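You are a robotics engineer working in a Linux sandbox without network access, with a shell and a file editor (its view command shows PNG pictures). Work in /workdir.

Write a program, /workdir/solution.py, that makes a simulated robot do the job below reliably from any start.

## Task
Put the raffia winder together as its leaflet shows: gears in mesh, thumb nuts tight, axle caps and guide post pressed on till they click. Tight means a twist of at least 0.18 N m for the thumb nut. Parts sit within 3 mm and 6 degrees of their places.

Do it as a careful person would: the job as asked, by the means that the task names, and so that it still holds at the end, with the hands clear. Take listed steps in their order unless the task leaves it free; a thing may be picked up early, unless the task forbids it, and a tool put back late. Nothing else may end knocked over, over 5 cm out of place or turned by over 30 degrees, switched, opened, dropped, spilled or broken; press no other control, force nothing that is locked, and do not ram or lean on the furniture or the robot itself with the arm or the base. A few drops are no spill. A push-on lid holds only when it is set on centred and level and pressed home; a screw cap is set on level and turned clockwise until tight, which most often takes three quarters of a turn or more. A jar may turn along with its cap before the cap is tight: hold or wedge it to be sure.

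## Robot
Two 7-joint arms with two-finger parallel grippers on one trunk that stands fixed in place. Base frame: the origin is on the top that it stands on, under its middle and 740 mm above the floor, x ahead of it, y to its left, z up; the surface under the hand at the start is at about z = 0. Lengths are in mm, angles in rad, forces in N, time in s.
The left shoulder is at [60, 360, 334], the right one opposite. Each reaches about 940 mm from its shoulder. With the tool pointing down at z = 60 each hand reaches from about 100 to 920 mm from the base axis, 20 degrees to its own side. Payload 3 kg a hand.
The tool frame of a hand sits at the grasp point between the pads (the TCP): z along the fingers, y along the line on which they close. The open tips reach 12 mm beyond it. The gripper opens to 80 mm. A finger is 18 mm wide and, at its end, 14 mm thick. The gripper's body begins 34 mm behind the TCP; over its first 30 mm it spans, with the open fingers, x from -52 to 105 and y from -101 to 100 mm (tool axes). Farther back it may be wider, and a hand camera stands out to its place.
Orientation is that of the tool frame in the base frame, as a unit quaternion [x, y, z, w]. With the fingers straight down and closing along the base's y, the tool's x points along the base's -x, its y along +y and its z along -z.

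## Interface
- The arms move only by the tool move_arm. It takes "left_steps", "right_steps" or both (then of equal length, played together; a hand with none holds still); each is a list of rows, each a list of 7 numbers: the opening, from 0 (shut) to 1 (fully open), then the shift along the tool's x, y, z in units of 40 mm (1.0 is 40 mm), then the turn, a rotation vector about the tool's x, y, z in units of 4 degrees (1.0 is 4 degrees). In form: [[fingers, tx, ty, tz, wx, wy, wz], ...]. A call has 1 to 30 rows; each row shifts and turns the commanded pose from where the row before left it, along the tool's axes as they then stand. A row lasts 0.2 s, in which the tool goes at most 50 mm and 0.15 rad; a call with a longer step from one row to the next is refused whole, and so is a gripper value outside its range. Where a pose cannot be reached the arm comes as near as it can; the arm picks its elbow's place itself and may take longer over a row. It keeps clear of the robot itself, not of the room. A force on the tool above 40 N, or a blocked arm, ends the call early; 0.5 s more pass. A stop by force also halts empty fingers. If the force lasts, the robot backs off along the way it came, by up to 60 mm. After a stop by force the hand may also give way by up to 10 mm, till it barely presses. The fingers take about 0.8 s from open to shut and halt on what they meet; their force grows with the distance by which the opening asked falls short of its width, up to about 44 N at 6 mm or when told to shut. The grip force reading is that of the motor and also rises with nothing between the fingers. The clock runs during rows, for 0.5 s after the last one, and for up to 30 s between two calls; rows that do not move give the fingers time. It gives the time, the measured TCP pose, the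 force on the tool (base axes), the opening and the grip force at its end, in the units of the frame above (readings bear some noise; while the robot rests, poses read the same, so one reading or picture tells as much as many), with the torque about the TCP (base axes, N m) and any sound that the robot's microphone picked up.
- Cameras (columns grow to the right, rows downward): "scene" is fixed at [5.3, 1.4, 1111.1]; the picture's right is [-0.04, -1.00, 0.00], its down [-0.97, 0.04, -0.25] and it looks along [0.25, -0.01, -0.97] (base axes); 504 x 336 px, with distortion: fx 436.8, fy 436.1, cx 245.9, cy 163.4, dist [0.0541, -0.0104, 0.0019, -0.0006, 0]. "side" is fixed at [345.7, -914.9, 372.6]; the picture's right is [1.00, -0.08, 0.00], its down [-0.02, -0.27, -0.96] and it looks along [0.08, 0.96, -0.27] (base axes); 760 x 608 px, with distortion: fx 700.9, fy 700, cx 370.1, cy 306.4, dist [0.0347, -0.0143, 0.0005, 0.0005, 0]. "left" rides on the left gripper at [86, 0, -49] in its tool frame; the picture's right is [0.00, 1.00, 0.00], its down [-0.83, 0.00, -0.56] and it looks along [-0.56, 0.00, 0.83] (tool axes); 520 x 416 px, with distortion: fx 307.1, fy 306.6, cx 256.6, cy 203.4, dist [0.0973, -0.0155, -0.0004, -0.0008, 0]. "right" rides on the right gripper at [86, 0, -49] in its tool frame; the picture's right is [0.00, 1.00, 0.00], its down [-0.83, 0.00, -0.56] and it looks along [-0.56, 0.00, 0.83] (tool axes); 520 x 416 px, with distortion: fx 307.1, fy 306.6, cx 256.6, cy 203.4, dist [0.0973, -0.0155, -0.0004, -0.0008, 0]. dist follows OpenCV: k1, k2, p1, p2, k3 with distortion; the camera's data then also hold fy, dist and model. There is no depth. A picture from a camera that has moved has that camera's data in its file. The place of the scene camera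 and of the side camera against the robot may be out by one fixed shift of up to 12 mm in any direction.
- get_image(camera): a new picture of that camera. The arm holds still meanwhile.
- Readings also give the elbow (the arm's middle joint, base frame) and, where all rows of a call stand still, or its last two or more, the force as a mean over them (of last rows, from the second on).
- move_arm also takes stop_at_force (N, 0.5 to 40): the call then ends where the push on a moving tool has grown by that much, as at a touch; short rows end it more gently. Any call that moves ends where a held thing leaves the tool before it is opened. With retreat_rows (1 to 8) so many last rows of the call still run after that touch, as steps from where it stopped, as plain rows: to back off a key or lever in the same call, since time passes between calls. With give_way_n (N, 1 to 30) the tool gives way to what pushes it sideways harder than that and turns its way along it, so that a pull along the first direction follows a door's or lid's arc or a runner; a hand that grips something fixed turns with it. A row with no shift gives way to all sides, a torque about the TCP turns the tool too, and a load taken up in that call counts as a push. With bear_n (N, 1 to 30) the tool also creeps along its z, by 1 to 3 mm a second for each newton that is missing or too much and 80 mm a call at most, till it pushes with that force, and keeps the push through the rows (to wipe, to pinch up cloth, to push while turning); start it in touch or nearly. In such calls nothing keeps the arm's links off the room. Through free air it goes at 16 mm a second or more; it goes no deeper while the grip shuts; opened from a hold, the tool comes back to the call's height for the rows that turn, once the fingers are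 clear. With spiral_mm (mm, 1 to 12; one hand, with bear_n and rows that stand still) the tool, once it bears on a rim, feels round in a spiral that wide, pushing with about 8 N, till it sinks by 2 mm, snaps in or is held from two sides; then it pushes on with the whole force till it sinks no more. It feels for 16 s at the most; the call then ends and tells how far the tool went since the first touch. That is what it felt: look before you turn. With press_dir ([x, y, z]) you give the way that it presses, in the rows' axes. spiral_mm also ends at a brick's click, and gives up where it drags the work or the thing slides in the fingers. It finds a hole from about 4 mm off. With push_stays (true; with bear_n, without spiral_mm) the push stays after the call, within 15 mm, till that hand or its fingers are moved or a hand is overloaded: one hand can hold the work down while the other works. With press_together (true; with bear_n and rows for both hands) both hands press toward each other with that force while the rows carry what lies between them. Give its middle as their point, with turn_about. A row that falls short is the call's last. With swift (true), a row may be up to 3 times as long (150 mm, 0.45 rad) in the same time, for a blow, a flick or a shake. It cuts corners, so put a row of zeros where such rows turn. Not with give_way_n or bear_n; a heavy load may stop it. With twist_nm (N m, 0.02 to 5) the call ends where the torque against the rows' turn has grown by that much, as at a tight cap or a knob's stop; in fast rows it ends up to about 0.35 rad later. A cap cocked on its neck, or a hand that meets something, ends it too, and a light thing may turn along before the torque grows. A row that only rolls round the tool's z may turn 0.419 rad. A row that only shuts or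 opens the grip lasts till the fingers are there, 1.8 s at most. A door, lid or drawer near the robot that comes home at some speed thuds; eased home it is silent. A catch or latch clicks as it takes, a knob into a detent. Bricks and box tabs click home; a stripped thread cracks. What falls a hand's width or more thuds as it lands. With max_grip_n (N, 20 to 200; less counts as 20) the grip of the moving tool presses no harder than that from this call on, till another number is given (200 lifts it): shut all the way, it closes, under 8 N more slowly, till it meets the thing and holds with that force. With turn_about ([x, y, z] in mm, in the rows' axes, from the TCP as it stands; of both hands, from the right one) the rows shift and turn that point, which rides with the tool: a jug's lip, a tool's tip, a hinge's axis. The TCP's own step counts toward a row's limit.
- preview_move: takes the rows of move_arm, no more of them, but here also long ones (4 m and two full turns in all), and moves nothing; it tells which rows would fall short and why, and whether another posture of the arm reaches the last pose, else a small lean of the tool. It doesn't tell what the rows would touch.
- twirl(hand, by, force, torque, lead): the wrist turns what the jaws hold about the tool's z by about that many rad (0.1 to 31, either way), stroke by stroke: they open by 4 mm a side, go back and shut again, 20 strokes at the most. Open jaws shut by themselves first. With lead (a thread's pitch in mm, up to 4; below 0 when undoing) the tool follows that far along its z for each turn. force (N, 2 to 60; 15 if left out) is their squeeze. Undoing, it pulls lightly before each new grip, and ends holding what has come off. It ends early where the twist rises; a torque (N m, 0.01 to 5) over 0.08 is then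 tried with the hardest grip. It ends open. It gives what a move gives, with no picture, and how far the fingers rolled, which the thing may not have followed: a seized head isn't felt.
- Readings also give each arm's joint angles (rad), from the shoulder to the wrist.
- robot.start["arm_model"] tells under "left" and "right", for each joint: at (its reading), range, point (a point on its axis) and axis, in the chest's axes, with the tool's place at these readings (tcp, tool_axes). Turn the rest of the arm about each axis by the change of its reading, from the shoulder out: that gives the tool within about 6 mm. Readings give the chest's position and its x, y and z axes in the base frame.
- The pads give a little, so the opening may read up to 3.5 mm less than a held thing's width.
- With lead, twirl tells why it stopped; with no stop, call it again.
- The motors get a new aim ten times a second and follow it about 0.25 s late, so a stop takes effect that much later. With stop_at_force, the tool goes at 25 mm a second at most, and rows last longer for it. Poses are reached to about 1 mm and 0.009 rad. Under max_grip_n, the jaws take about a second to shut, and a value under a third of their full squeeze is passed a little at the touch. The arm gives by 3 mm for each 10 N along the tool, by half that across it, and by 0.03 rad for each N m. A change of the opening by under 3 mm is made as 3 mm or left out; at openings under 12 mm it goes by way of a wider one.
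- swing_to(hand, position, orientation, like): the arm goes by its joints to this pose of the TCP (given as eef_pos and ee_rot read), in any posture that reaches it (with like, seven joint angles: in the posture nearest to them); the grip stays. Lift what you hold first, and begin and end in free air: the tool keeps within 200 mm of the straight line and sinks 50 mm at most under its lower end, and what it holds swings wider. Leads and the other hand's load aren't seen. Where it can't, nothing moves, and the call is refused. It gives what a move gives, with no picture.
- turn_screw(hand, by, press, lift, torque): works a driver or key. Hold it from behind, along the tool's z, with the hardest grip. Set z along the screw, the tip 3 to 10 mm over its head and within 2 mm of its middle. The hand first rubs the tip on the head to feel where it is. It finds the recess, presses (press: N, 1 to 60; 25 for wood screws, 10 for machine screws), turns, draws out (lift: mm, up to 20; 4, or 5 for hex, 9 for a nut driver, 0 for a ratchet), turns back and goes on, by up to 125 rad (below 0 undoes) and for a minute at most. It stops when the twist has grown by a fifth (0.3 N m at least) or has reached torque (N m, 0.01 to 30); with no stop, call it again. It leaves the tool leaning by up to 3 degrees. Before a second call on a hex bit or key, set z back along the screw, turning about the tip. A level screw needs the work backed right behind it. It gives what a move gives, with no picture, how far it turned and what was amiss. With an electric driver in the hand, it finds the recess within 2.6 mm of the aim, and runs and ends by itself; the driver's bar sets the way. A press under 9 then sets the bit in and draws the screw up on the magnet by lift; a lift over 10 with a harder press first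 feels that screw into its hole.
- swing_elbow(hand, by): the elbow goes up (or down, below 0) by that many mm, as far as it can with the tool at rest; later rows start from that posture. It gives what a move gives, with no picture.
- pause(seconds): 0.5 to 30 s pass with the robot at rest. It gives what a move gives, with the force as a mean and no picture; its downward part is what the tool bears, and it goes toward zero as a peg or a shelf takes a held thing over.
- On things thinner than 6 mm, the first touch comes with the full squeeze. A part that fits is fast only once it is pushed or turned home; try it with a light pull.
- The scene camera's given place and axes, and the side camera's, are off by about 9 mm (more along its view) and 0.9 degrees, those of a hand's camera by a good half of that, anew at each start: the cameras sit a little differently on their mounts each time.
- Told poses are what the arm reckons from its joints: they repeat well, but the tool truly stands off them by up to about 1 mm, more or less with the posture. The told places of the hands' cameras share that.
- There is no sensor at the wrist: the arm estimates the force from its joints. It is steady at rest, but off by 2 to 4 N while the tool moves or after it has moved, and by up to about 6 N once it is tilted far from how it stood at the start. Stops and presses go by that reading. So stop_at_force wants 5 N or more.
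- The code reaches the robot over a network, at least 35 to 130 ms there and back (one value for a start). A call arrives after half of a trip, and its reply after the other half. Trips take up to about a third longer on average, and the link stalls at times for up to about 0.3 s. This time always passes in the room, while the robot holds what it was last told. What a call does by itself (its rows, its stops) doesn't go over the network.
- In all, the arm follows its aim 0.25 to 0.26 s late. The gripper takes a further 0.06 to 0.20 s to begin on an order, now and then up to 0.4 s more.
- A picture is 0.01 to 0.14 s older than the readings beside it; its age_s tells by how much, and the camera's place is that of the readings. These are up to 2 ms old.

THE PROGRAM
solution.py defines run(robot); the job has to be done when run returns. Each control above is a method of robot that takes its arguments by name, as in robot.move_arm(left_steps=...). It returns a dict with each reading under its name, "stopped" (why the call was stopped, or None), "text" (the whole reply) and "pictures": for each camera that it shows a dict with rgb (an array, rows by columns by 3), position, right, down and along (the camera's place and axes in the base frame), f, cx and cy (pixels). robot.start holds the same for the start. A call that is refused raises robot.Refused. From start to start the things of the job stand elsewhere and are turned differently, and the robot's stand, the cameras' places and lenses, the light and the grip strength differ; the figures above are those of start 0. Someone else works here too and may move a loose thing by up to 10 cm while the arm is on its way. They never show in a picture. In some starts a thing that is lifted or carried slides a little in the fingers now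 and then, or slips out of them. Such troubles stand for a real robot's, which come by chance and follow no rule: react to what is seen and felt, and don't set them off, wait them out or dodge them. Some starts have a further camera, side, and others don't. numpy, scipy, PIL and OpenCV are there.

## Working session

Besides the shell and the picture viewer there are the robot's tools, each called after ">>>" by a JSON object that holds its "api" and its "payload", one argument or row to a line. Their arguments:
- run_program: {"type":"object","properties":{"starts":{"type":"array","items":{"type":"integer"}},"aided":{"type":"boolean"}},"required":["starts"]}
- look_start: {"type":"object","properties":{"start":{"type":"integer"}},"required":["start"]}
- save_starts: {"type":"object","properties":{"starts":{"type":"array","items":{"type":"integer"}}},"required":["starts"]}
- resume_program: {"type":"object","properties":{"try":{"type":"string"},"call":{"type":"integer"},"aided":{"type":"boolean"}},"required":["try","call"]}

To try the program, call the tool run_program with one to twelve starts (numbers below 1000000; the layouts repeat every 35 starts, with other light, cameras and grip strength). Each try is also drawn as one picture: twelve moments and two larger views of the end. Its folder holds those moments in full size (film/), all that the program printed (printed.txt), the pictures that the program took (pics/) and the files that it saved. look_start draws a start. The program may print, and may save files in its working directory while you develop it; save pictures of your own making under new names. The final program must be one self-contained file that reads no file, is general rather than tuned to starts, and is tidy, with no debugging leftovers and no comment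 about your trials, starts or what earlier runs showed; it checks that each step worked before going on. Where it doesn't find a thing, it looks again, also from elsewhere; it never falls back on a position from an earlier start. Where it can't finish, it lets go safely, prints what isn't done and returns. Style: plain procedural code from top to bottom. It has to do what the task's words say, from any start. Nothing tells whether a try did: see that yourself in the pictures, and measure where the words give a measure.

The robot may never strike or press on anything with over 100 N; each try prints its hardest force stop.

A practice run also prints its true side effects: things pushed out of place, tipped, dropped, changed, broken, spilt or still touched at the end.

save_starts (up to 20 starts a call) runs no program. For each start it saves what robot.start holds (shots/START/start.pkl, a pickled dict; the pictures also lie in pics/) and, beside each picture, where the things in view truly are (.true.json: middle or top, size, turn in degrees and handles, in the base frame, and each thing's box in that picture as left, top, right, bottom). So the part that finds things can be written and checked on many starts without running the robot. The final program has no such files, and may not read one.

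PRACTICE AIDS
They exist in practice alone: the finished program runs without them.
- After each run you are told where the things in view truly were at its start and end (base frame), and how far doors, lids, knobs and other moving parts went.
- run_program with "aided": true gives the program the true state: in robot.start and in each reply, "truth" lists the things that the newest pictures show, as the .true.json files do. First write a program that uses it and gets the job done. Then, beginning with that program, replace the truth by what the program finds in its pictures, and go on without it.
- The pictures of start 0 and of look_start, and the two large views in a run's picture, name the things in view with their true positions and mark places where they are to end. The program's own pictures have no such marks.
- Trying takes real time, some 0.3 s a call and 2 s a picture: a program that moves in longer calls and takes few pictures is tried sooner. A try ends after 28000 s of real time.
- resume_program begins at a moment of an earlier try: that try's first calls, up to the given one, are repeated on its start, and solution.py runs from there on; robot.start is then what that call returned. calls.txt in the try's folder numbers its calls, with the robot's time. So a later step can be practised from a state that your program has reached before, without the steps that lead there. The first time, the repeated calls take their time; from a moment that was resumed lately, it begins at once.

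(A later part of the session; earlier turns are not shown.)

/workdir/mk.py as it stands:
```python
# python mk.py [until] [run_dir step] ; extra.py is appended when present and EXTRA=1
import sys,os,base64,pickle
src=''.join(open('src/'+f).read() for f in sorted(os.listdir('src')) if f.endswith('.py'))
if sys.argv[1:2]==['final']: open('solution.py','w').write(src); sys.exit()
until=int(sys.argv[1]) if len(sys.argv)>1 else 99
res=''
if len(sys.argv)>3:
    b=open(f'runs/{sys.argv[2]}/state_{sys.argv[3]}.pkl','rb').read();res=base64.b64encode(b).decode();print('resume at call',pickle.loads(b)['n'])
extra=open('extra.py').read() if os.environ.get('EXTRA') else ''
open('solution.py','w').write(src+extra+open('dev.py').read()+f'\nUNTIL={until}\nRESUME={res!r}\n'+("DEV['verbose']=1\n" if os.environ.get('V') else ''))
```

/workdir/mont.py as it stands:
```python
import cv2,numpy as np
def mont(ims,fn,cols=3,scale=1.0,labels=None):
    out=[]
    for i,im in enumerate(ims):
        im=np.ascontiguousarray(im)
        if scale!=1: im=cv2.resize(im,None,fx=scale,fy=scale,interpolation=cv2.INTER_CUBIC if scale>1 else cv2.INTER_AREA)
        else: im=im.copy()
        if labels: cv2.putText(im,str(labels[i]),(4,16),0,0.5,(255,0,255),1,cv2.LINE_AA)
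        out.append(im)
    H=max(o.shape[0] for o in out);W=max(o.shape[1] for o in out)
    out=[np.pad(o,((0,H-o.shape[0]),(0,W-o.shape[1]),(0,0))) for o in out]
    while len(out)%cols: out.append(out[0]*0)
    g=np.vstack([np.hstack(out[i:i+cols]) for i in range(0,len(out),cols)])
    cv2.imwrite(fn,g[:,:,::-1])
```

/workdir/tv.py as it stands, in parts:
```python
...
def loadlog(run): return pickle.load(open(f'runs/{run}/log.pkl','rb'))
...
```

>>> {"api": "resume_program", "payload": {
  "try": "059_start251",
  "call": 372,
  "aided": true
}}

```text
start 251: the program ran to its end; ended at 1034 s after 92 calls; force stops 0; side effects: none; picture: runs/061_start251/film.png
truly, at the start (base frame, mm): brass bush middle [322.0, 106.0, 5.0], turned 74.0 degrees; brass bush middle [469.0, 349.0, 5.0], turned 112.0 degrees; brass bush middle [461.0, 19.0, 5.0], turned 39.0 degrees; large gear middle [253.0, -157.0, 20.0], turned -164.0 degrees; small gear middle [137.0, 153.0, 20.0], turned -62.0 degrees; middle gear middle [281.0, 222.0, 9.0], turned -113.0 degrees; pillar middle [234.0, 434.0, 14.0], turned -90.0 degrees; pillar middle [306.0, -81.0, 14.0], turned 43.0 degrees; gear guard middle [500.0, 65.0, 15.0], turned -90.0 degrees; hand wheel middle [420.0, -156.0, 20.0], turned 62.0 degrees; reel middle [320.0, 362.0, 27.0], turned -35.0 degrees; card core middle [350.0, 515.0, 24.0], turned -143.0 degrees; top flange middle [164.0, 40.0, 9.0], turned -137.0 degrees; small raffia spool middle [546.0, 409.0, 25.0], turned 95.0 degrees; thumb nut middle [304.0, -242.0, 7.0], turned 119.0 degrees; thumb nut middle [296.0, -5.0, 7.0], turned -140.0 degrees
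truly, at the end (base frame, mm): brass bush middle [385.0, -30.0, 23.0], turned -66.0 degrees; brass bush middle [385.0, 63.0, 23.0], turned 24.0 degrees; brass bush middle [385.0, 24.0, 23.0], turned -21.0 degrees; large gear middle [385.0, -30.0, 48.0], turned -180.0 degrees; small gear middle [385.0, 63.0, 48.0], turned -90.0 degrees; middle gear middle [385.0, 24.0, 37.0], turned -135.0 degrees; pillar middle [385.0, -93.0, 32.0], turned 117.0 degrees; pillar middle [385.0, 117.0, 32.0], turned 73.0 degrees; gear guard middle [385.0, 13.0, 49.0], turned -90.0 degrees; hand wheel middle [420.0, -156.0, 20.0], turned 62.0 degrees; reel middle [320.0, 362.0, 27.0], turned -35.0 degrees; card core middle [350.0, 515.0, 24.0], turned -143.0 degrees; top flange middle [164.0, 40.0, 9.0], turned -137.0 degrees; small raffia spool middle [546.0, 409.0, 25.0], turned 95.0 degrees; thumb nut middle [385.0, 117.0, 59.0], turned 131.0 degrees; thumb nut middle [385.0, -93.0, 59.0], turned -88.0 degrees
```

```bash
cd /workdir; cat runs/061_start251/dev.txt | cut -c1-220; cat extra.py
```

```text
[372] ===== 10 nut t 723.0
[372] search ['nut'] []
[375] found [([215.0, -70.0, 13.0], 180, 0.52, 'err [-0.1 -0.  -0.3] tilt 180')]
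[381] pick nut [216.4 -68.9  13.7] r330 y163 t-28 ro-0 score 0.54 True LEAN 180 w 24.8 err [ 1.4  1.1 -0.1] tilt 180
[386] set down True [ 237.9 -130.    65.7] r291 y53 t55 ro0
[386] search ['nut'] []
[390] found [([242.0, -130.0, 13.0], 90, 0.63, 'err [ 0.5  0.  -0.4] tilt 90')]
[395]   swing r [ 392.5 -543.9  329.6] F [-0.7 -1.   0.4] Mz -0.21 w 79.6 |  | right hand out of reach, approached as far as the arm can: row 1
[404]   swing l [ 250.4 -164.    75.7] F [-1.7 -0.4  0. ] Mz -0.16 w 36.7 |  | left hand out of reach, approached as far as the arm can: row 1
[408] pick nut [ 241.7 -130.8   12.7] l535 y-4 t45 ro0 score 0.63 True LEAN 90 w 24.5 err [ 0.5 -0.3 -0.3] tilt 90
[410] ELBOW left [ 0.   1.2  1.2  2.1 -0.9  1.3 -2.1] [361.1, 275.9, 428.9]
[411]   swing l [223.7 -83.4  48.4] F [-1.2 -0.6 -0.6] Mz -0.38 w 24.5 |  | left hand out of reach, approached as far as the arm can: row 1
[414] set down True [223.  -84.3  61.2] l473 y-155 t-28 ro-1
[414] search ['nut'] []
[430] found [([222.0, -82.0, -0.0], 0, 0.71, 'err [ 0.6 -0.  -0.3] tilt 0')]
[436] pick nut [220.6 -82.3  -0.1] r324 y-44 t0 ro0 score 0.71 True w 24.5 err [-0.4 -0.3 -0.3] tilt 0
[439]   swing r [386.5 119.8  92.2] F [-0.2 -0.8 -0.5] Mz -0.15 w 24.5 |  | right hand out of reach, approached as far as the arm can: row 1
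[440] grip 0.55 moved [-1.  -0.1 -0. ] [-0. -0.  0.] err [ 0.8  0.4 -0.2] tilt 0
[440] over r580 y19 t0 ro-0 seat [385.1 117.   57.9] shift [ 0.4 -0.1 -0.1]
[444]   move_ r [385.8 120.9  72.4] F [-0.1 -1.   1. ] Mz -0.16 w 24.5 | row 4 (right hand): the force on the tool changed by as much as was asked; the comma | 
[444] lowered True 57.7 off [-0.1  0.7]
[456]   move_ r [384.9 117.   68.3] F [ 0.7 -0.1  1.4] Mz -0.25 w 24.5 | row 3 (right hand): the torque grew by the amount asked; the commanded pose is now t | 
[460]   move_ r [384.6 117.1  68.6] F [0.3 0.2 1.5] Mz -0.22 w 24.5 | row 3 (right hand): the torque grew by the amount asked; the commanded pose is now t | 
[464] on pin [-0.2  0.2 -0.3] yaw 60.1 match 0.54 err [-0.1  0.2 -0.6] tilt 0
[464] on pin [-0.   0.2  8.9] yaw 60.1 match 0.19 err [0.  0.2 8.7] tilt 0
[464] confirm True seat yaw 60.1
[464] ===== 11 wheel t 1034.4
[464] end t 1034.4 cpu 107

# DEV: lets parts go in mid-carry
DROPS = dict(bush=0.25, pillar=0.4, nut=0.4, cap=0.4, guard=0.5, post=0.5, wheel=0.5, **dict.fromkeys(('small gear', 'middle gear', 'large gear', 'reel', 'core', 'flange', 'spool'), 0.3))
_travel = travel
def travel(hand, goal, opening=None):
    load = state['load'][hand]
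    key = load and (load['kind'], len(state['fitted']))
    if load and DROPS.get(load['kind']) and load['standing'] and key not in DEV.setdefault('dropped', []):
        DEV['dropped'].append(key)
        rng = np.random.default_rng(int(abs(state['kit']['left'][0][0]) * 1000) + len(state['fitted']))
        cloud = cloud_of(all_things())
        poses = next(routes(hand, tool_pose(hand), goal, grip_width(hand), cloud, load), None)
        if poses and rng.uniform() < DROPS[load['kind']]:
            k = int(rng.uniform(0.05, 1.0) * len(poses))
            if k: move(hand, poses[:k])
            here = tool_pose(hand); polar = to_polar(hand, here); tilt = 0
            for tilt in polar[4] + rng.uniform(-25, 35, 4) * rng.integers(2):
                pose = from_polar(hand, [*polar[:4], tilt, 0])
                if strain(hand, pose) < 5 and gaps(hand, pose, 60, cloud, 10, load).min() > 10:
                    move(hand, [pose]); break
            say('DROP', load['kind'], tool_pose(hand)[0], 'kit', local(state['kit'][hand], tool_pose(hand)[0]), round(tilt))
            set_opening(hand, min(load['width'] + 14, 80)); set_opening(hand, 0)
    return _travel(hand, goal, opening)
```

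```bash
cd /workdir && export OMP_NUM_THREADS=1 OPENBLAS_NUM_THREADS=1 PYTHONPATH=.:$PYTHONPATH; cat > endv.py <<'E'
# python endv.py batch: the last hand picture that shows the post (confirm) of each try
import sys,glob,os,cv2
from mont import mont
ims=[];labels=[]
for d in sorted(glob.glob(f'runs/{sys.argv[1]}_start*')):
    fs=sorted(glob.glob(d+'/pics/*.png'),key=lambda f:int(os.path.basename(f).split('_')[0]))
    if len(sys.argv)>2:
        f=sorted(glob.glob(d+'/film/*.png'))[-1]
    else: f=fs[-1]
    ims.append(cv2.imread(f)[:,:,::-1]);labels.append(d[-3:]+' '+os.path.basename(f))
mont(ims,'v/a.png',4,0.85,labels)
E
python endv.py 059; python -c "
import cv2;print(cv2.imread('runs/059_start250/film/11_1006s.png').shape)"; ls runs/059_start250/pics | tail -3
```

```text
(400, 640, 3)
533_left.png
543_left.json
543_left.png
```

View /workdir/v/a.png

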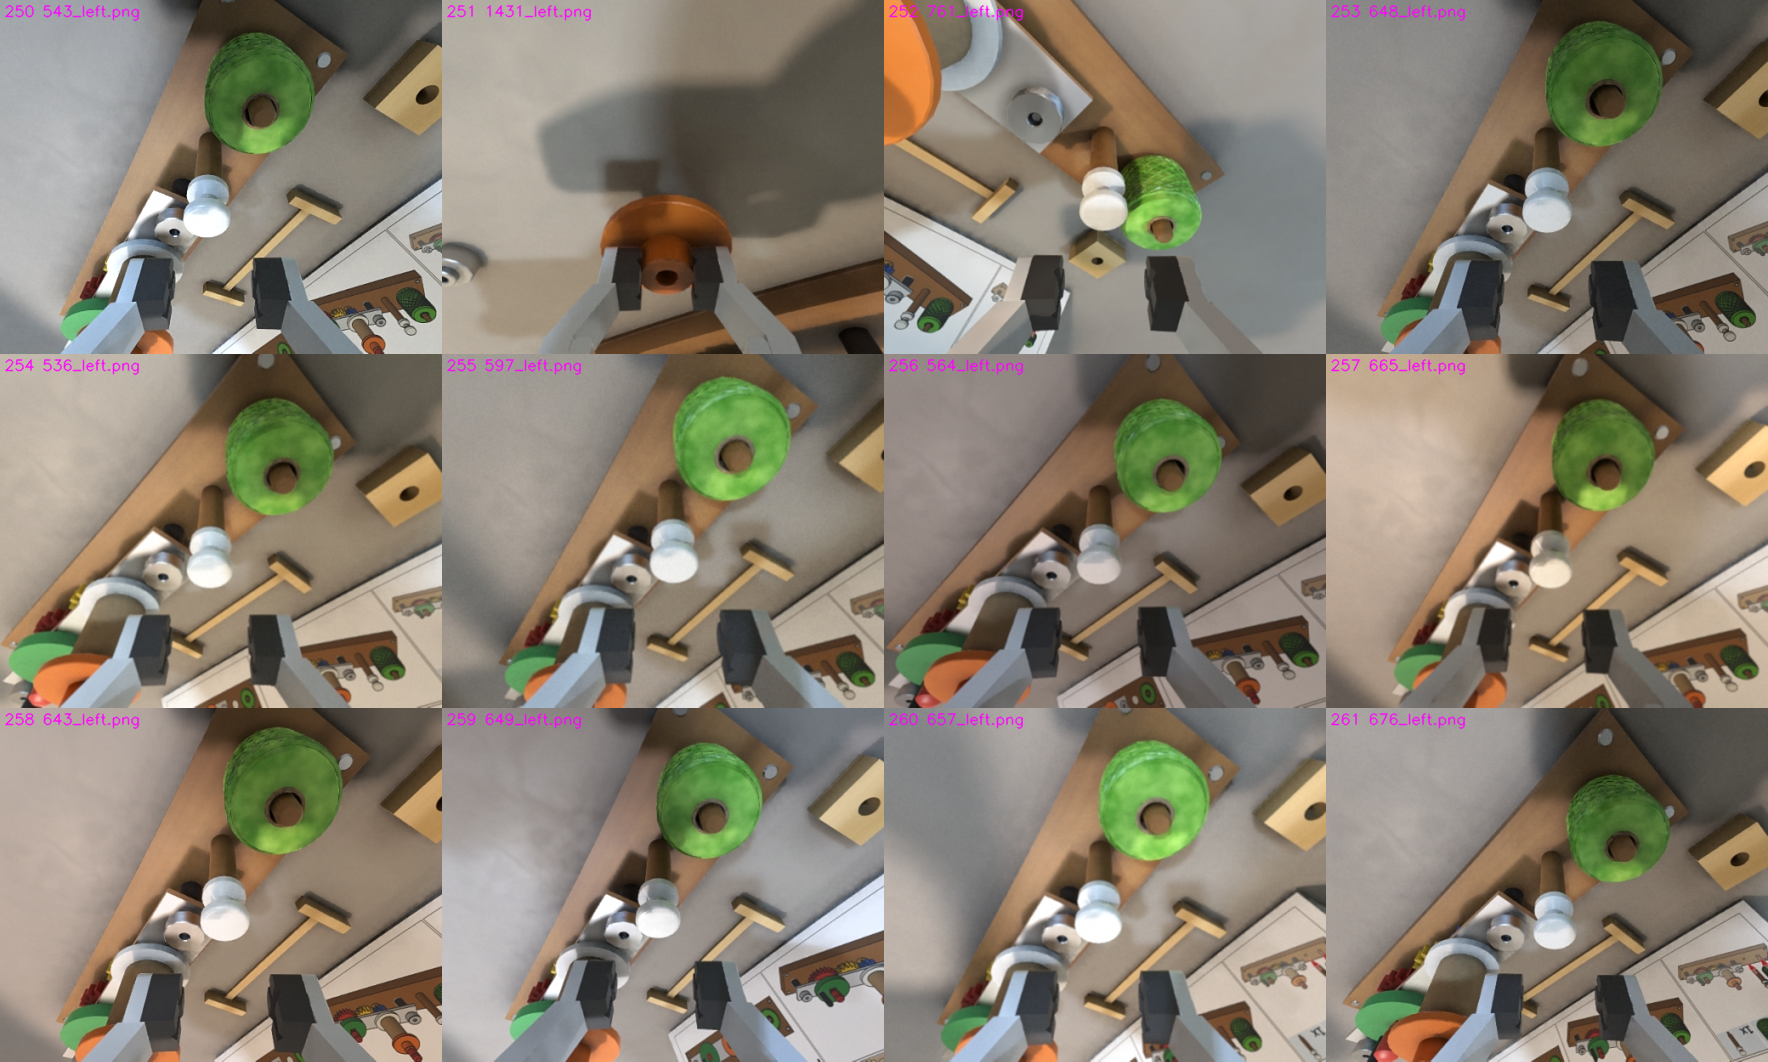

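```bash
cd /workdir && for b in 045 046 047 048 049 050 051 052 053 054 055 058 059; do n=$(ls -d runs/${b}_* | wc -l); d=$(grep -h -c DROP runs/${b}_*/dev.txt 2>/dev/null | paste -sd+ | bc 2>/dev/null); echo $b n=$n drops=$(cat runs/${b}_*/dev.txt 2>/dev/null | grep -c DROP) $(stat -c %y runs/${b}_*/solution.py | sort | head -1 | cut -c1-19) $(stat -c %y runs/${b}_*/film.png | sort | tail -1| cut -c1-19) $(ls -d runs/${b}_* | sed 's/.*start//' | tr '\n' ' '); done
```

```text
045 n=12 drops=0 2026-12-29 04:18:44 1970-01-01 00:00:00 143 145 148 154 158 163 168 171 172 193 207 242
046 n=1 drops=0 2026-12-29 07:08:47 1970-01-01 00:00:00 163
047 n=12 drops=61 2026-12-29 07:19:11 1970-01-01 00:00:00 175 176 177 179 181 182 184 185 186 187 188 190
048 n=12 drops=66 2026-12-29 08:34:53 1970-01-01 00:00:00 194 195 196 197 198 199 200 201 202 203 204 205
049 n=1 drops=0 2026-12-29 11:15:52 1970-01-01 00:00:00 195
050 n=1 drops=0 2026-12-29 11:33:21 1970-01-01 00:00:00 203
051 n=1 drops=0 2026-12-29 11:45:13 1970-01-01 00:00:00 200
052 n=12 drops=56 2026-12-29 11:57:57 1970-01-01 00:00:00 208 209 210 211 212 213 214 215 216 217 218 219
053 n=1 drops=0 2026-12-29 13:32:43 1970-01-01 00:00:00 0
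054 n=1 drops=0 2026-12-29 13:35:32 1970-01-01 00:00:00 217
055 n=1 drops=0 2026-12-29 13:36:57 1970-01-01 00:00:00 217
058 n=12 drops=0 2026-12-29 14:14:15 1970-01-01 00:00:00 217 220 221 222 223 224 225 226 227 228 229 230
059 n=12 drops=0 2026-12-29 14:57:48 1970-01-01 00:00:00 250 251 252 253 254 255 256 257 258 259 260 261
```

```bash
cd /workdir && export OMP_NUM_THREADS=1 OPENBLAS_NUM_THREADS=1 PYTHONPATH=.:$PYTHONPATH; EXTRA=1 python mk.py; tail -3 solution.py
```

```text
UNTIL=99
RESUME=''
```

>>> {"api": "run_program", "payload": {
  "starts": [231,232,233,234,235,236,237,238,239,240,241,243],
  "aided": true
}}

```text
start 231: the program ran to its end; ended at 1775 s after 793 calls; force stops 1, the hardest at 46 N; side effects: none; picture: runs/062_start231/film.png
truly, at the start (base frame, mm): brass bush middle [355.0, 216.0, 5.0], turned 28.0 degrees; brass bush middle [218.0, -313.0, 5.0], turned 96.0 degrees; brass bush middle [233.0, -58.0, 5.0], turned -12.0 degrees; large gear middle [103.0, -214.0, 20.0], turned -65.0 degrees; small gear middle [242.0, -112.0, 20.0], turned -18.0 degrees; middle gear middle [206.0, -498.0, 9.0], turned -65.0 degrees; pillar middle [226.0, 252.0, 14.0], turned -47.0 degrees; pillar middle [96.0, 67.0, 14.0], turned 19.0 degrees; gear guard middle [450.0, -85.0, 15.0], turned -90.0 degrees; hand wheel middle [475.0, -376.0, 20.0], turned 28.0 degrees; reel middle [289.0, 164.0, 27.0], turned 20.0 degrees; card core middle [282.0, 364.0, 24.0], turned 48.0 degrees; top flange middle [393.0, 325.0, 9.0], turned -155.0 degrees; small raffia spool middle [437.0, 169.0, 25.0], turned 132.0 degrees; thumb nut middle [292.0, -305.0, 7.0], turned -78.0 degrees; thumb nut middle [250.0, -412.0, 7.0], turned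 -62.0 degrees
truly, at the end (base frame, mm): brass bush middle [335.0, -87.0, 23.0], turned -38.0 degrees; brass bush middle [335.0, -126.0, 23.0], turned 125.0 degrees; brass bush middle [335.0, -180.0, 23.0], turned -82.0 degrees; large gear middle [335.0, -180.0, 48.0], turned -91.0 degrees; small gear middle [335.0, -87.0, 48.0], turned -89.0 degrees; middle gear middle [335.0, -126.0, 37.0], turned 46.0 degrees; pillar middle [335.0, -243.0, 32.0], turned -53.0 degrees; pillar middle [335.0, -33.0, 32.0], turned -115.0 degrees; gear guard middle [335.0, -137.0, 49.0], turned -90.0 degrees; hand wheel middle [335.0, -180.0, 74.0], turned -91.0 degrees; reel middle [335.0, -87.0, 80.0], turned 2.0 degrees; card core middle [336.0, -88.0, 83.0], turned -12.0 degrees; top flange middle [335.0, -87.0, 115.0], turned 122.0 degrees; small raffia spool middle [334.0, 62.0, 43.0], turned 132.0 degrees; thumb nut middle [335.0, -243.0, 59.0], turned -47.0 degrees; thumb nut middle [335.0, -33.0, 59.0], turned -103.0 degrees
The bush has slipped from the fingers.
The bush has slipped from the fingers.
The guard has slipped from the fingers.
The nut has slipped from the fingers.
The flange has slipped from the fingers.
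The cap has slipped from the fingers.
The post has slipped from the fingers.
The winder is put together.

start 232: the program ran to its end; ended at 1385 s after 582 calls; force stops 0; side effects: none; picture: runs/062_start232/film.png
truly, at the start (base frame, mm): brass bush middle [152.0, 15.0, 5.0], turned 34.0 degrees; brass bush middle [229.0, -352.0, 5.0], turned -140.0 degrees; brass bush middle [376.0, -343.0, 5.0], turned -112.0 degrees; large gear middle [486.0, -537.0, 20.0], turned -57.0 degrees; small gear middle [225.0, 130.0, 20.0], turned -7.0 degrees; middle gear middle [95.0, -79.0, 9.0], turned 34.0 degrees; pillar middle [105.0, -208.0, 14.0], turned 47.0 degrees; pillar middle [305.0, 109.0, 14.0], turned 135.0 degrees; gear guard middle [450.0, -135.0, 15.0], turned -90.0 degrees; hand wheel middle [354.0, -420.0, 20.0], turned 1.0 degrees; reel middle [382.0, 119.0, 27.0], turned 26.0 degrees; card core middle [217.0, -124.0, 24.0], turned 12.0 degrees; top flange middle [308.0, 283.0, 9.0], turned -28.0 degrees; small raffia spool middle [399.0, 232.0, 25.0], turned -107.0 degrees; thumb nut middle [221.0, -73.0, 7.0], turned 4.0 degrees; thumb nut middle [228.0, -178.0, 7.0], turned -165.0 degrees
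truly, at the end (base frame, mm): brass bush middle [335.0, -230.0, 23.0], turned -152.0 degrees; brass bush middle [335.0, -176.0, 23.0], turned -120.0 degrees; brass bush middle [335.0, -137.0, 23.0], turned -156.0 degrees; large gear middle [335.0, -230.0, 48.0], turned 5.0 degrees; small gear middle [335.0, -137.0, 48.0], turned 100.0 degrees; middle gear middle [335.0, -176.0, 37.0], turned 39.0 degrees; pillar middle [185.0, -340.0, 8.0], turned 44.0 degrees; pillar middle [335.0, -83.0, 32.0], turned 150.0 degrees; gear guard middle [450.0, -135.0, 15.0], turned -90.0 degrees; hand wheel middle [354.0, -420.0, 20.0], turned 1.0 degrees; reel middle [382.0, 119.0, 27.0], turned 26.0 degrees; card core middle [198.0, 25.0, 24.0], turned 18.0 degrees; top flange middle [308.0, 283.0, 9.0], turned -28.0 degrees; small raffia spool middle [399.0, 232.0, 25.0], turned -107.0 degrees; thumb nut middle [218.0, -73.0, 7.0], turned 5.0 degrees; thumb nut middle [228.0, -178.0, 7.0], turned -164.0 degrees
The bush has slipped from the fingers.
The bush has slipped from the fingers.
The small gear has slipped from the fingers.
The core has slipped from the fingers.
The cap has slipped from the fingers.
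The pillar has slipped from the fingers.
The middle gear has slipped from the fingers.
Stopped: the pillar cannot be gripped. Not fitted: pillar, guard, nut, nut, wheel, reel, core, flange, cap, cap, spool, post

start 233: the program ran to its end; ended at 2292 s after 1175 calls; force stops 0; side effects: none; picture: runs/062_start233/film.png
truly, at the start (base frame, mm): brass bush middle [449.0, 109.0, 5.0], turned -95.0 degrees; brass bush middle [407.0, -80.0, 5.0], turned 43.0 degrees; brass bush middle [420.0, -234.0, 5.0], turned 15.0 degrees; large gear middle [474.0, -332.0, 20.0], turned 164.0 degrees; small gear middle [272.0, -257.0, 20.0], turned 155.0 degrees; middle gear middle [123.0, -229.0, 9.0], turned 12.0 degrees; pillar middle [344.0, 249.0, 14.0], turned -3.0 degrees; pillar middle [398.0, 256.0, 14.0], turned -180.0 degrees; gear guard middle [450.0, -35.0, 15.0], turned -90.0 degrees; hand wheel middle [169.0, -440.0, 20.0], turned 92.0 degrees; reel middle [167.0, -8.0, 27.0], turned 101.0 degrees; card core middle [236.0, -32.0, 24.0], turned -82.0 degrees; top flange middle [179.0, 141.0, 9.0], turned 174.0 degrees; small raffia spool middle [218.0, 368.0, 25.0], turned 138.0 degrees; thumb nut middle [217.0, -233.0, 7.0], turned 67.0 degrees; thumb nut middle [391.0, -131.0, 7.0], turned 176.0 degrees
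truly, at the end (base frame, mm): brass bush middle [335.0, -130.0, 23.0], turned -110.0 degrees; brass bush middle [335.0, -76.0, 23.0], turned -18.0 degrees; brass bush middle [335.0, -37.0, 23.0], turned 63.0 degrees; large gear middle [335.0, -130.0, 48.0], turned 178.0 degrees; small gear middle [335.0, -37.0, 48.0], turned -96.0 degrees; middle gear middle [335.0, -76.0, 37.0], turned 116.0 degrees; pillar middle [335.0, 17.0, 32.0], turned 99.0 degrees; pillar middle [335.0, -193.0, 32.0], turned 158.0 degrees; gear guard middle [336.0, -88.0, 49.0], turned -90.0 degrees; hand wheel middle [336.0, -130.0, 74.0], turned -92.0 degrees; reel middle [335.0, -37.0, 80.0], turned 173.0 degrees; card core middle [335.0, -38.0, 83.0], turned -83.0 degrees; top flange middle [335.0, -37.0, 115.0], turned 142.0 degrees; small raffia spool middle [218.0, 368.0, 25.0], turned 138.0 degrees; thumb nut middle [335.0, -193.0, 59.0], turned 94.0 degrees; thumb nut middle [335.0, 17.0, 59.0], turned -103.0 degrees
The bush has slipped from the fingers.
The pillar has slipped from the fingers.
The pillar has slipped from the fingers.
The nut has slipped from the fingers.
The flange has slipped from the fingers.
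The cap has slipped from the fingers.
Stopped: no cap is to be seen. Not fitted: cap, spool, post

start 234: the program ran to its end; ended at 2134 s after 949 calls; force stops 2, the hardest at 40 N; side effects: none; picture: runs/062_start234/film.png
truly, at the start (base frame, mm): brass bush middle [219.0, 34.0, 5.0], turned 92.0 degrees; brass bush middle [180.0, 276.0, 5.0], turned -8.0 degrees; brass bush middle [285.0, 84.0, 5.0], turned -38.0 degrees; large gear middle [78.0, -137.0, 20.0], turned -152.0 degrees; small gear middle [308.0, -52.0, 20.0], turned -146.0 degrees; middle gear middle [311.0, -172.0, 9.0], turned -153.0 degrees; pillar middle [496.0, 446.0, 14.0], turned -69.0 degrees; pillar middle [268.0, 305.0, 14.0], turned 20.0 degrees; gear guard middle [500.0, 165.0, 15.0], turned -90.0 degrees; hand wheel middle [483.0, -167.0, 20.0], turned 78.0 degrees; reel middle [236.0, 383.0, 27.0], turned -102.0 degrees; card core middle [250.0, 203.0, 24.0], turned 146.0 degrees; top flange middle [388.0, 410.0, 9.0], turned 133.0 degrees; small raffia spool middle [421.0, 555.0, 25.0], turned 119.0 degrees; thumb nut middle [481.0, -36.0, 7.0], turned 13.0 degrees; thumb nut middle [597.0, -147.0, 7.0], turned 39.0 degrees
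truly, at the end (base frame, mm): brass bush middle [385.0, 163.0, 23.0], turned 81.0 degrees; brass bush middle [385.0, 70.0, 23.0], turned -24.0 degrees; brass bush middle [385.0, 124.0, 23.0], turned -69.0 degrees; large gear middle [385.0, 70.0, 48.0], turned -82.0 degrees; small gear middle [385.0, 163.0, 48.0], turned -75.0 degrees; middle gear middle [385.0, 124.0, 37.0], turned -166.0 degrees; pillar middle [386.0, 217.0, 32.0], turned -72.0 degrees; pillar middle [385.0, 7.0, 32.0], turned -42.0 degrees; gear guard middle [386.0, 112.0, 49.0], turned -90.0 degrees; hand wheel middle [385.0, 70.0, 74.0], turned -82.0 degrees; reel middle [385.0, 163.0, 80.0], turned -73.0 degrees; card core middle [385.0, 162.0, 83.0], turned -127.0 degrees; top flange middle [385.0, 163.0, 115.0], turned 122.0 degrees; small raffia spool middle [385.0, 313.0, 43.0], turned 165.0 degrees; thumb nut middle [385.0, 7.0, 59.0], turned -52.0 degrees; thumb nut middle [385.0, 217.0, 59.0], turned -77.0 degrees
The small gear has slipped from the fingers.
The guard has slipped from the fingers.
The nut has slipped from the fingers.
The nut has slipped from the fingers.
The core has slipped from the fingers.
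The flange has slipped from the fingers.
The spool has slipped from the fingers.
The post has slipped from the fingers.
The winder is put together.

start 235: the program ran to its end; ended at 2519 s after 1301 calls; force stops 0; side effects: none; picture: runs/062_start235/film.png
truly, at the start (base frame, mm): brass bush middle [311.0, 111.0, 5.0], turned 141.0 degrees; brass bush middle [229.0, 17.0, 5.0], turned -75.0 degrees; brass bush middle [288.0, -473.0, 5.0], turned -14.0 degrees; large gear middle [184.0, -441.0, 20.0], turned 91.0 degrees; small gear middle [197.0, -147.0, 20.0], turned 38.0 degrees; middle gear middle [233.0, -556.0, 9.0], turned -68.0 degrees; pillar middle [443.0, -185.0, 14.0], turned -113.0 degrees; pillar middle [300.0, -10.0, 14.0], turned 15.0 degrees; gear guard middle [500.0, -135.0, 15.0], turned -90.0 degrees; hand wheel middle [477.0, -353.0, 20.0], turned 0.0 degrees; reel middle [190.0, 173.0, 27.0], turned 5.0 degrees; card core middle [375.0, 93.0, 24.0], turned -24.0 degrees; top flange middle [340.0, 215.0, 9.0], turned -24.0 degrees; small raffia spool middle [303.0, -122.0, 25.0], turned -23.0 degrees; thumb nut middle [497.0, -456.0, 7.0], turned 156.0 degrees; thumb nut middle [182.0, -228.0, 7.0], turned 154.0 degrees
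truly, at the end (base frame, mm): brass bush middle [385.0, -137.0, 33.0], turned -171.0 degrees; brass bush middle [385.0, -137.0, 23.0], turned -93.0 degrees; brass bush middle [385.0, -176.0, 23.0], turned -40.0 degrees; large gear middle [184.0, -441.0, 20.0], turned 91.0 degrees; small gear middle [197.0, -147.0, 20.0], turned 38.0 degrees; middle gear middle [233.0, -556.0, 9.0], turned -68.0 degrees; pillar middle [443.0, -185.0, 14.0], turned -113.0 degrees; pillar middle [300.0, -10.0, 14.0], turned 15.0 degrees; gear guard middle [559.0, 180.0, 3.0], turned -30.0 degrees; hand wheel middle [477.0, -353.0, 20.0], turned 0.0 degrees; reel middle [190.0, 173.0, 27.0], turned 5.0 degrees; card core middle [375.0, 93.0, 24.0], turned -24.0 degrees; top flange middle [340.0, 215.0, 9.0], turned -24.0 degrees; small raffia spool middle [303.0, -122.0, 25.0], turned -23.0 degrees; thumb nut middle [497.0, -456.0, 7.0], turned 156.0 degrees; thumb nut middle [182.0, -228.0, 7.0], turned 154.0 degrees
The bush has slipped from the fingers.
Stopped: no bush is to be seen. Not fitted: bush, small gear, middle gear, large gear, pillar, pillar, guard, nut, nut, wheel, reel, core, flange, cap, cap, spool, post

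start 236: the program ran to its end; ended at 105 s after 79 calls; force stops 0; side effects: none; picture: runs/062_start236/film.png
truly, at the start (base frame, mm): brass bush middle [302.0, -143.0, 5.0], turned 114.0 degrees; brass bush middle [459.0, 32.0, 5.0], turned -27.0 degrees; brass bush middle [374.0, 306.0, 5.0], turned 165.0 degrees; large gear middle [142.0, 45.0, 20.0], turned -64.0 degrees; small gear middle [260.0, 202.0, 20.0], turned 47.0 degrees; middle gear middle [298.0, 85.0, 9.0], turned 75.0 degrees; pillar middle [314.0, 200.0, 14.0], turned -151.0 degrees; pillar middle [472.0, 309.0, 14.0], turned 89.0 degrees; gear guard middle [500.0, 65.0, 15.0], turned -90.0 degrees; hand wheel middle [436.0, -216.0, 20.0], turned 14.0 degrees; reel middle [319.0, 373.0, 27.0], turned -173.0 degrees; card core middle [310.0, 507.0, 24.0], turned 142.0 degrees; top flange middle [156.0, 151.0, 9.0], turned -135.0 degrees; small raffia spool middle [173.0, 253.0, 25.0], turned 21.0 degrees; thumb nut middle [334.0, -215.0, 7.0], turned -108.0 degrees; thumb nut middle [159.0, -46.0, 7.0], turned -167.0 degrees
truly, at the end (base frame, mm): brass bush middle [302.0, -143.0, 5.0], turned 114.0 degrees; brass bush middle [459.0, 32.0, 5.0], turned -27.0 degrees; brass bush middle [374.0, 306.0, 5.0], turned 165.0 degrees; large gear middle [142.0, 45.0, 20.0], turned -64.0 degrees; small gear middle [260.0, 202.0, 20.0], turned 47.0 degrees; middle gear middle [298.0, 85.0, 9.0], turned 75.0 degrees; pillar middle [314.0, 200.0, 14.0], turned -151.0 degrees; pillar middle [472.0, 309.0, 14.0], turned 89.0 degrees; gear guard middle [500.0, 65.0, 15.0], turned -90.0 degrees; hand wheel middle [436.0, -216.0, 20.0], turned 14.0 degrees; reel middle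 [319.0, 373.0, 27.0], turned -173.0 degrees; card core middle [310.0, 507.0, 24.0], turned 142.0 degrees; top flange middle [156.0, 151.0, 9.0], turned -135.0 degrees; small raffia spool middle [173.0, 253.0, 25.0], turned 21.0 degrees; thumb nut middle [334.0, -215.0, 7.0], turned -108.0 degrees; thumb nut middle [159.0, -46.0, 7.0], turned -167.0 degrees
Stopped: the left camera does not make out the base. Not fitted: bush, bush, bush, small gear, middle gear, large gear, pillar, pillar, guard, nut, nut, wheel, reel, core, flange, cap, cap, spool, post

start 237: the program ran to its end; ended at 2184 s after 1206 calls; force stops 0; side effects: none; picture: runs/062_start237/film.png
truly, at the start (base frame, mm): brass bush middle [461.0, 71.0, 5.0], turned -17.0 degrees; brass bush middle [110.0, 84.0, 5.0], turned 106.0 degrees; brass bush middle [479.0, -100.0, 5.0], turned -171.0 degrees; large gear middle [418.0, -273.0, 20.0], turned -22.0 degrees; small gear middle [144.0, -168.0, 20.0], turned -153.0 degrees; middle gear middle [271.0, 93.0, 9.0], turned 93.0 degrees; pillar middle [477.0, 318.0, 14.0], turned -102.0 degrees; pillar middle [318.0, 36.0, 14.0], turned 80.0 degrees; gear guard middle [500.0, 65.0, 15.0], turned -90.0 degrees; hand wheel middle [130.0, -57.0, 20.0], turned 159.0 degrees; reel middle [316.0, 281.0, 27.0], turned -39.0 degrees; card core middle [97.0, 223.0, 24.0], turned -165.0 degrees; top flange middle [180.0, 144.0, 9.0], turned 111.0 degrees; small raffia spool middle [365.0, 410.0, 25.0], turned -57.0 degrees; thumb nut middle [281.0, 168.0, 7.0], turned 167.0 degrees; thumb nut middle [429.0, -153.0, 7.0], turned 112.0 degrees
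truly, at the end (base frame, mm): brass bush middle [385.0, 24.0, 23.0], turned -173.0 degrees; brass bush middle [385.0, 63.0, 23.0], turned 87.0 degrees; brass bush middle [385.0, -30.0, 23.0], turned -24.0 degrees; large gear middle [418.0, -273.0, 20.0], turned -22.0 degrees; small gear middle [393.0, 48.0, 33.0], turned -80.0 degrees; middle gear middle [271.0, 93.0, 9.0], turned 93.0 degrees; pillar middle [477.0, 318.0, 14.0], turned -102.0 degrees; pillar middle [318.0, 36.0, 14.0], turned 80.0 degrees; gear guard middle [257.0, -18.0, 3.0], turned -57.0 degrees; hand wheel middle [130.0, -57.0, 20.0], turned 159.0 degrees; reel middle [316.0, 281.0, 27.0], turned -39.0 degrees; card core middle [97.0, 223.0, 24.0], turned -165.0 degrees; top flange middle [180.0, 144.0, 9.0], turned 111.0 degrees; small raffia spool middle [365.0, 410.0, 25.0], turned -57.0 degrees; thumb nut middle [281.0, 168.0, 7.0], turned 167.0 degrees; thumb nut middle [429.0, -153.0, 7.0], turned 112.0 degrees
The bush has slipped from the fingers.
The bush has slipped from the fingers.
The small gear has slipped from the fingers.
The guard has slipped from the fingers.
Stopped: no small gear is to be seen. Not fitted: small gear, middle gear, large gear, pillar, pillar, guard, nut, nut, wheel, reel, core, flange, cap, cap, spool, post

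start 238: the program ran to its end; ended at 2930 s after 1552 calls; force stops 0; side effects: none; picture: runs/062_start238/film.png
truly, at the start (base frame, mm): brass bush middle [482.0, 27.0, 5.0], turned 157.0 degrees; brass bush middle [220.0, 350.0, 5.0], turned -7.0 degrees; brass bush middle [224.0, -213.0, 5.0], turned -21.0 degrees; large gear middle [291.0, 51.0, 20.0], turned 12.0 degrees; small gear middle [263.0, -272.0, 20.0], turned -95.0 degrees; middle gear middle [335.0, -229.0, 9.0], turned -153.0 degrees; pillar middle [450.0, 181.0, 14.0], turned 103.0 degrees; pillar middle [417.0, 339.0, 14.0], turned -31.0 degrees; gear guard middle [500.0, 65.0, 15.0], turned -90.0 degrees; hand wheel middle [149.0, 114.0, 20.0], turned 83.0 degrees; reel middle [332.0, 347.0, 27.0], turned -16.0 degrees; card core middle [426.0, 443.0, 24.0], turned 69.0 degrees; top flange middle [211.0, 240.0, 9.0], turned -87.0 degrees; small raffia spool middle [515.0, 379.0, 25.0], turned -92.0 degrees; thumb nut middle [261.0, 168.0, 7.0], turned -169.0 degrees; thumb nut middle [512.0, -186.0, 7.0], turned -179.0 degrees
truly, at the end (base frame, mm): brass bush middle [385.0, -30.0, 23.0], turned 110.0 degrees; brass bush middle [385.0, 24.0, 23.0], turned -70.0 degrees; brass bush middle [385.0, 63.0, 23.0], turned -22.0 degrees; large gear middle [385.0, -30.0, 48.0], turned -88.0 degrees; small gear middle [385.0, 63.0, 48.0], turned -83.0 degrees; middle gear middle [385.0, 24.0, 37.0], turned -139.0 degrees; pillar middle [385.0, -94.0, 32.0], turned 13.0 degrees; pillar middle [385.0, 117.0, 32.0], turned 13.0 degrees; gear guard middle [385.0, 12.0, 49.0], turned -90.0 degrees; hand wheel middle [385.0, -30.0, 74.0], turned -88.0 degrees;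 reel middle [385.0, 63.0, 80.0], turned 96.0 degrees; card core middle [385.0, 63.0, 83.0], turned -5.0 degrees; top flange middle [385.0, 63.0, 115.0], turned -87.0 degrees; small raffia spool middle [385.0, 214.0, 43.0], turned -135.0 degrees; thumb nut middle [385.0, 117.0, 59.0], turned -75.0 degrees; thumb nut middle [385.0, -93.0, 59.0], turned -168.0 degrees
The guard has slipped from the fingers.
The large gear has slipped from the fingers.
The guard has slipped from the fingers.
The wheel has slipped from the fingers.
The reel has slipped from the fingers.
The core has slipped from the fingers.
The cap has slipped from the fingers.
The spool has slipped from the fingers.
The post has slipped from the fingers.
Stopped: no post is to be seen. Not fitted: post

start 239: the program ran to its end; ended at 1198 s after 490 calls; force stops 0; side effects: none; picture: runs/062_start239/film.png
truly, at the start (base frame, mm): brass bush middle [298.0, 149.0, 5.0], turned -153.0 degrees; brass bush middle [470.0, -131.0, 5.0], turned 3.0 degrees; brass bush middle [449.0, 73.0, 5.0], turned 126.0 degrees; large gear middle [143.0, -195.0, 20.0], turned -4.0 degrees; small gear middle [240.0, -106.0, 20.0], turned -161.0 degrees; middle gear middle [214.0, 20.0, 9.0], turned 15.0 degrees; pillar middle [297.0, 272.0, 14.0], turned 10.0 degrees; pillar middle [276.0, 9.0, 14.0], turned 159.0 degrees; gear guard middle [500.0, 15.0, 15.0], turned -90.0 degrees; hand wheel middle [350.0, -408.0, 20.0], turned -174.0 degrees; reel middle [458.0, 339.0, 27.0], turned -93.0 degrees; card core middle [229.0, 210.0, 24.0], turned 109.0 degrees; top flange middle [281.0, 377.0, 9.0], turned 99.0 degrees; small raffia spool middle [468.0, 470.0, 25.0], turned -127.0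 degrees; thumb nut middle [417.0, -337.0, 7.0], turned 15.0 degrees; thumb nut middle [411.0, -267.0, 7.0], turned 114.0 degrees
truly, at the end (base frame, mm): brass bush middle [385.0, 13.0, 23.0], turned 147.0 degrees; brass bush middle [385.0, -80.0, 23.0], turned -144.0 degrees; brass bush middle [385.0, -26.0, 23.0], turned 66.0 degrees; large gear middle [385.0, -80.0, 48.0], turned -13.0 degrees; small gear middle [385.0, 13.0, 48.0], turned -108.0 degrees; middle gear middle [385.0, -26.0, 37.0], turned -32.0 degrees; pillar middle [385.0, -143.0, 32.0], turned 12.0 degrees; pillar middle [385.0, 67.0, 32.0], turned 98.0 degrees; gear guard middle [388.0, -37.0, 61.0], turned -90.0 degrees; hand wheel middle [350.0, -408.0, 20.0], turned -174.0 degrees; reel middle [458.0, 339.0, 27.0], turned -93.0 degrees; card core middle [229.0, 210.0, 24.0], turned 109.0 degrees; top flange middle [281.0, 377.0, 9.0], turned 99.0 degrees; small raffia spool middle [468.0, 470.0, 25.0], turned -127.0 degrees; thumb nut middle [417.0, -337.0, 7.0], turned 15.0 degrees; thumb nut middle [411.0, -267.0, 7.0], turned 114.0 degrees
The bush has slipped from the fingers.
The guard has slipped from the fingers.
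Stopped: no guard is to be seen. Not fitted: guard, nut, nut, wheel, reel, core, flange, cap, cap, spool, post

start 240: the program ran to its end; ended at 2082 s after 903 calls; force stops 0; side effects: none; picture: runs/062_start240/film.png
truly, at the start (base frame, mm): brass bush middle [228.0, 164.0, 5.0], turned -114.0 degrees; brass bush middle [477.0, -57.0, 5.0], turned 64.0 degrees; brass bush middle [301.0, -37.0, 5.0], turned 142.0 degrees; large gear middle [120.0, -90.0, 20.0], turned 98.0 degrees; small gear middle [250.0, 428.0, 20.0], turned -58.0 degrees; middle gear middle [397.0, -170.0, 9.0], turned 17.0 degrees; pillar middle [341.0, 399.0, 14.0], turned -116.0 degrees; pillar middle [515.0, 455.0, 14.0], turned -76.0 degrees; gear guard middle [500.0, 165.0, 15.0], turned -90.0 degrees; hand wheel middle [180.0, 19.0, 20.0], turned 91.0 degrees; reel middle [296.0, 165.0, 27.0], turned 6.0 degrees; card core middle [556.0, 518.0, 24.0], turned 73.0 degrees; top flange middle [407.0, 401.0, 9.0], turned -15.0 degrees; small raffia spool middle [351.0, 498.0, 25.0], turned 135.0 degrees; thumb nut middle [302.0, -124.0, 7.0], turned -103.0 degrees; thumb nut middle [120.0, -232.0, 7.0], turned -110.0 degrees
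truly, at the end (base frame, mm): brass bush middle [385.0, 70.0, 23.0], turned -114.0 degrees; brass bush middle [385.0, 124.0, 23.0], turned 39.0 degrees; brass bush middle [385.0, 163.0, 23.0], turned -131.0 degrees; large gear middle [385.0, 70.0, 48.0], turned -179.0 degrees; small gear middle [385.0, 163.0, 48.0], turned -89.0 degrees; middle gear middle [385.0, 124.0, 37.0], turned 1.0 degrees; pillar middle [385.0, 217.0, 32.0], turned -53.0 degrees; pillar middle [385.0, 7.0, 32.0], turned 157.0 degrees; gear guard middle [384.0, 112.0, 49.0], turned -90.0 degrees; hand wheel middle [385.0, 71.0, 74.0], turned -89.0 degrees; reel middle [385.0, 163.0, 80.0], turned 93.0 degrees; card core middle [384.0, 163.0, 83.0], turned 13.0 degrees; top flange middle [385.0, 163.0, 115.0], turned 161.0 degrees; small raffia spool middle [384.0, 313.0, 43.0], turned -40.0 degrees; thumb nut middle [385.0, 7.0, 59.0], turned -118.0 degrees; thumb nut middle [385.0, 217.0, 59.0], turned -75.0 degrees
The pillar has slipped from the fingers.
The guard has slipped from the fingers.
The flange has slipped from the fingers.
The cap has slipped from the fingers.
The spool has slipped from the fingers.
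The post has slipped from the fingers.
Stopped: the post cannot be gripped. Not fitted: post

start 241: the program ran to its end; ended at 1944 s after 882 calls; force stops 2, the hardest at 40 N; side effects: none; picture: runs/062_start241/film.png
truly, at the start (base frame, mm): brass bush middle [257.0, 235.0, 5.0], turned -78.0 degrees; brass bush middle [290.0, -335.0, 5.0], turned 112.0 degrees; brass bush middle [502.0, 112.0, 5.0], turned 126.0 degrees; large gear middle [98.0, -221.0, 20.0], turned -56.0 degrees; small gear middle [281.0, -148.0, 20.0], turned 35.0 degrees; middle gear middle [464.0, -324.0, 9.0], turned 103.0 degrees; pillar middle [234.0, -23.0, 14.0], turned 113.0 degrees; pillar middle [293.0, -45.0, 14.0], turned -155.0 degrees; gear guard middle [500.0, -35.0, 15.0], turned -90.0 degrees; hand wheel middle [232.0, -485.0, 20.0], turned -168.0 degrees; reel middle [478.0, 401.0, 27.0], turned 50.0 degrees; card core middle [179.0, 196.0, 24.0], turned -52.0 degrees; top flange middle [344.0, 329.0, 9.0], turned -155.0 degrees; small raffia spool middle [223.0, 93.0, 25.0], turned 92.0 degrees; thumb nut middle [539.0, -345.0, 7.0], turned -75.0 degrees; thumb nut middle [450.0, -233.0, 7.0], turned -4.0 degrees
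truly, at the end (base frame, mm): 
The guard has slipped from the fingers.
The middle gear has slipped from the fingers.
The middle gear has slipped from the fingers.
The pillar has slipped from the fingers.
The pillar has slipped from the fingers.
The guard has slipped from the fingers.
The guard has slipped from the fingers.
The core has slipped from the fingers.
The spool has slipped from the fingers.
The flange has slipped from the fingers.
The flange has slipped from the fingers.
The cap has slipped from the fingers.
The winder is put together.

start 243: the program ran to its end; ended at 1241 s after 581 calls; force stops 1, the hardest at 44 N; side effects: none; picture: runs/062_start243/film.png
truly, at the start (base frame, mm): brass bush middle [395.0, 289.0, 5.0], turned 87.0 degrees; brass bush middle [323.0, 274.0, 5.0], turned 91.0 degrees; brass bush middle [195.0, 30.0, 5.0], turned -37.0 degrees; large gear middle [463.0, -360.0, 20.0], turned 159.0 degrees; small gear middle [168.0, -161.0, 20.0], turned -14.0 degrees; middle gear middle [206.0, -268.0, 9.0], turned 10.0 degrees; pillar middle [307.0, 93.0, 14.0], turned -39.0 degrees; pillar middle [239.0, 99.0, 14.0], turned 40.0 degrees; gear guard middle [500.0, 65.0, 15.0], turned -90.0 degrees; hand wheel middle [250.0, -52.0, 20.0], turned -61.0 degrees; reel middle [239.0, 272.0, 27.0], turned 98.0 degrees; card core middle [217.0, 326.0, 24.0], turned 27.0 degrees; top flange middle [252.0, 166.0, 9.0], turned -57.0 degrees; small raffia spool middle [390.0, 388.0, 25.0], turned -130.0 degrees; thumb nut middle [220.0, -379.0, 7.0], turned -71.0 degrees; thumb nut middle [376.0, -215.0, 7.0], turned -147.0 degrees
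truly, at the end (base frame, mm): brass bush middle [385.0, -30.0, 23.0], turned 113.0 degrees; brass bush middle [385.0, 24.0, 23.0], turned 53.0 degrees; brass bush middle [385.0, 63.0, 23.0], turned -87.0 degrees; large gear middle [385.0, -30.0, 48.0], turned -89.0 degrees; small gear middle [385.0, 63.0, 48.0], turned -90.0 degrees; middle gear middle [385.0, 24.0, 37.0], turned 21.0 degrees; pillar middle [385.0, -93.0, 32.0], turned 52.0 degrees; pillar middle [385.0, 117.0, 32.0], turned 72.0 degrees; gear guard middle [385.0, 12.0, 49.0], turned -90.0 degrees; hand wheel middle [385.0, -30.0, 74.0], turned -88.0 degrees; reel middle [385.0, 63.0, 80.0], turned 91.0 degrees; card core middle [384.0, 64.0, 83.0], turned -2.0 degrees; top flange middle [385.0, 63.0, 115.0], turned -58.0 degrees; small raffia spool middle [386.0, 213.0, 43.0], turned -160.0 degrees; thumb nut middle [385.0, -93.0, 59.0], turned 21.0 degrees; thumb nut middle [385.0, 117.0, 59.0], turned -23.0 degrees
The nut has slipped from the fingers.
The post has slipped from the fingers.
The winder is put together.
```

```bash
cd /workdir && export OMP_NUM_THREADS=1 OPENBLAS_NUM_THREADS=1 PYTHONPATH=.:$PYTHONPATH; ls -la runs/062*/log.pkl; cat runs/062_start236/dev.txt | cut -c1-200; cat > t.py <<'E'
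from tv import *
L=loadlog('062_start236')
print([(l['name'],l['hand']) for l in L])
ims=[l['pic']['rgb'] for l in L if l['hand']=='left'][-6:]+[l['pic']['rgb'] for l in L if l['hand']=='right'][-3:]
mont(ims,'v/a.png',3,1.0)
E
python t.py
```

```text
-rw-r--r-- 1 agent agent  71212374 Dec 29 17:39 runs/062_start231/log.pkl
-rw-r--r-- 1 agent agent  49429480 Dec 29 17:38 runs/062_start232/log.pkl
-rw-r--r-- 1 agent agent 118749279 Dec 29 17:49 runs/062_start233/log.pkl
-rw-r--r-- 1 agent agent  88373064 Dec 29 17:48 runs/062_start234/log.pkl
-rw-r--r-- 1 agent agent 133256180 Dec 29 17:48 runs/062_start235/log.pkl
-rw-r--r-- 1 agent agent  10492671 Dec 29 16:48 runs/062_start236/log.pkl
-rw-r--r-- 1 agent agent 104233902 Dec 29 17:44 runs/062_start237/log.pkl
-rw-r--r-- 1 agent agent 170190826 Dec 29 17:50 runs/062_start238/log.pkl
-rw-r--r-- 1 agent agent  56698912 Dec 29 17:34 runs/062_start239/log.pkl
-rw-r--r-- 1 agent agent  77185688 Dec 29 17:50 runs/062_start240/log.pkl
-rw-r--r-- 1 agent agent  81752527 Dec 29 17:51 runs/062_start241/log.pkl
-rw-r--r-- 1 agent agent  56691022 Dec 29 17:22 runs/062_start243/log.pkl
[5]   swing r [ 320.4 -674.8  341. ] F [-0.7 -0.1 -1. ] Mz 0.12 w 80.1 |  | right hand out of reach, approached as far as the arm can: row 1
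[48] calib right [ 2.5  0.7  3.1 -0.3 -0.4  0.5] [385.1  64.9   0. ] -0.04 5
[79]   swing l [288.8 687.6 329.3] F [-0.6  0.5 -0.1] Mz -0.07 w 80.1 |  | left hand out of reach, approached as far as the arm can: row 1
[79] end t 104.8 cpu 15
[('9 ', 'left'), ('12 ', 'left'), ('16 ', 'left'), ('27 ', 'right'), ('30 ', 'right'), ('33 ', 'right'), ('36 ', 'right'), ('39 ', 'right'), ('42 ', 'right'), ('45 ', 'right'), ('48 ', 'right'), ('61 ', 'left'), ('64 ', 'left'), ('67 ', 'left'), ('70 ', 'left'), ('73 ', 'left')]
```

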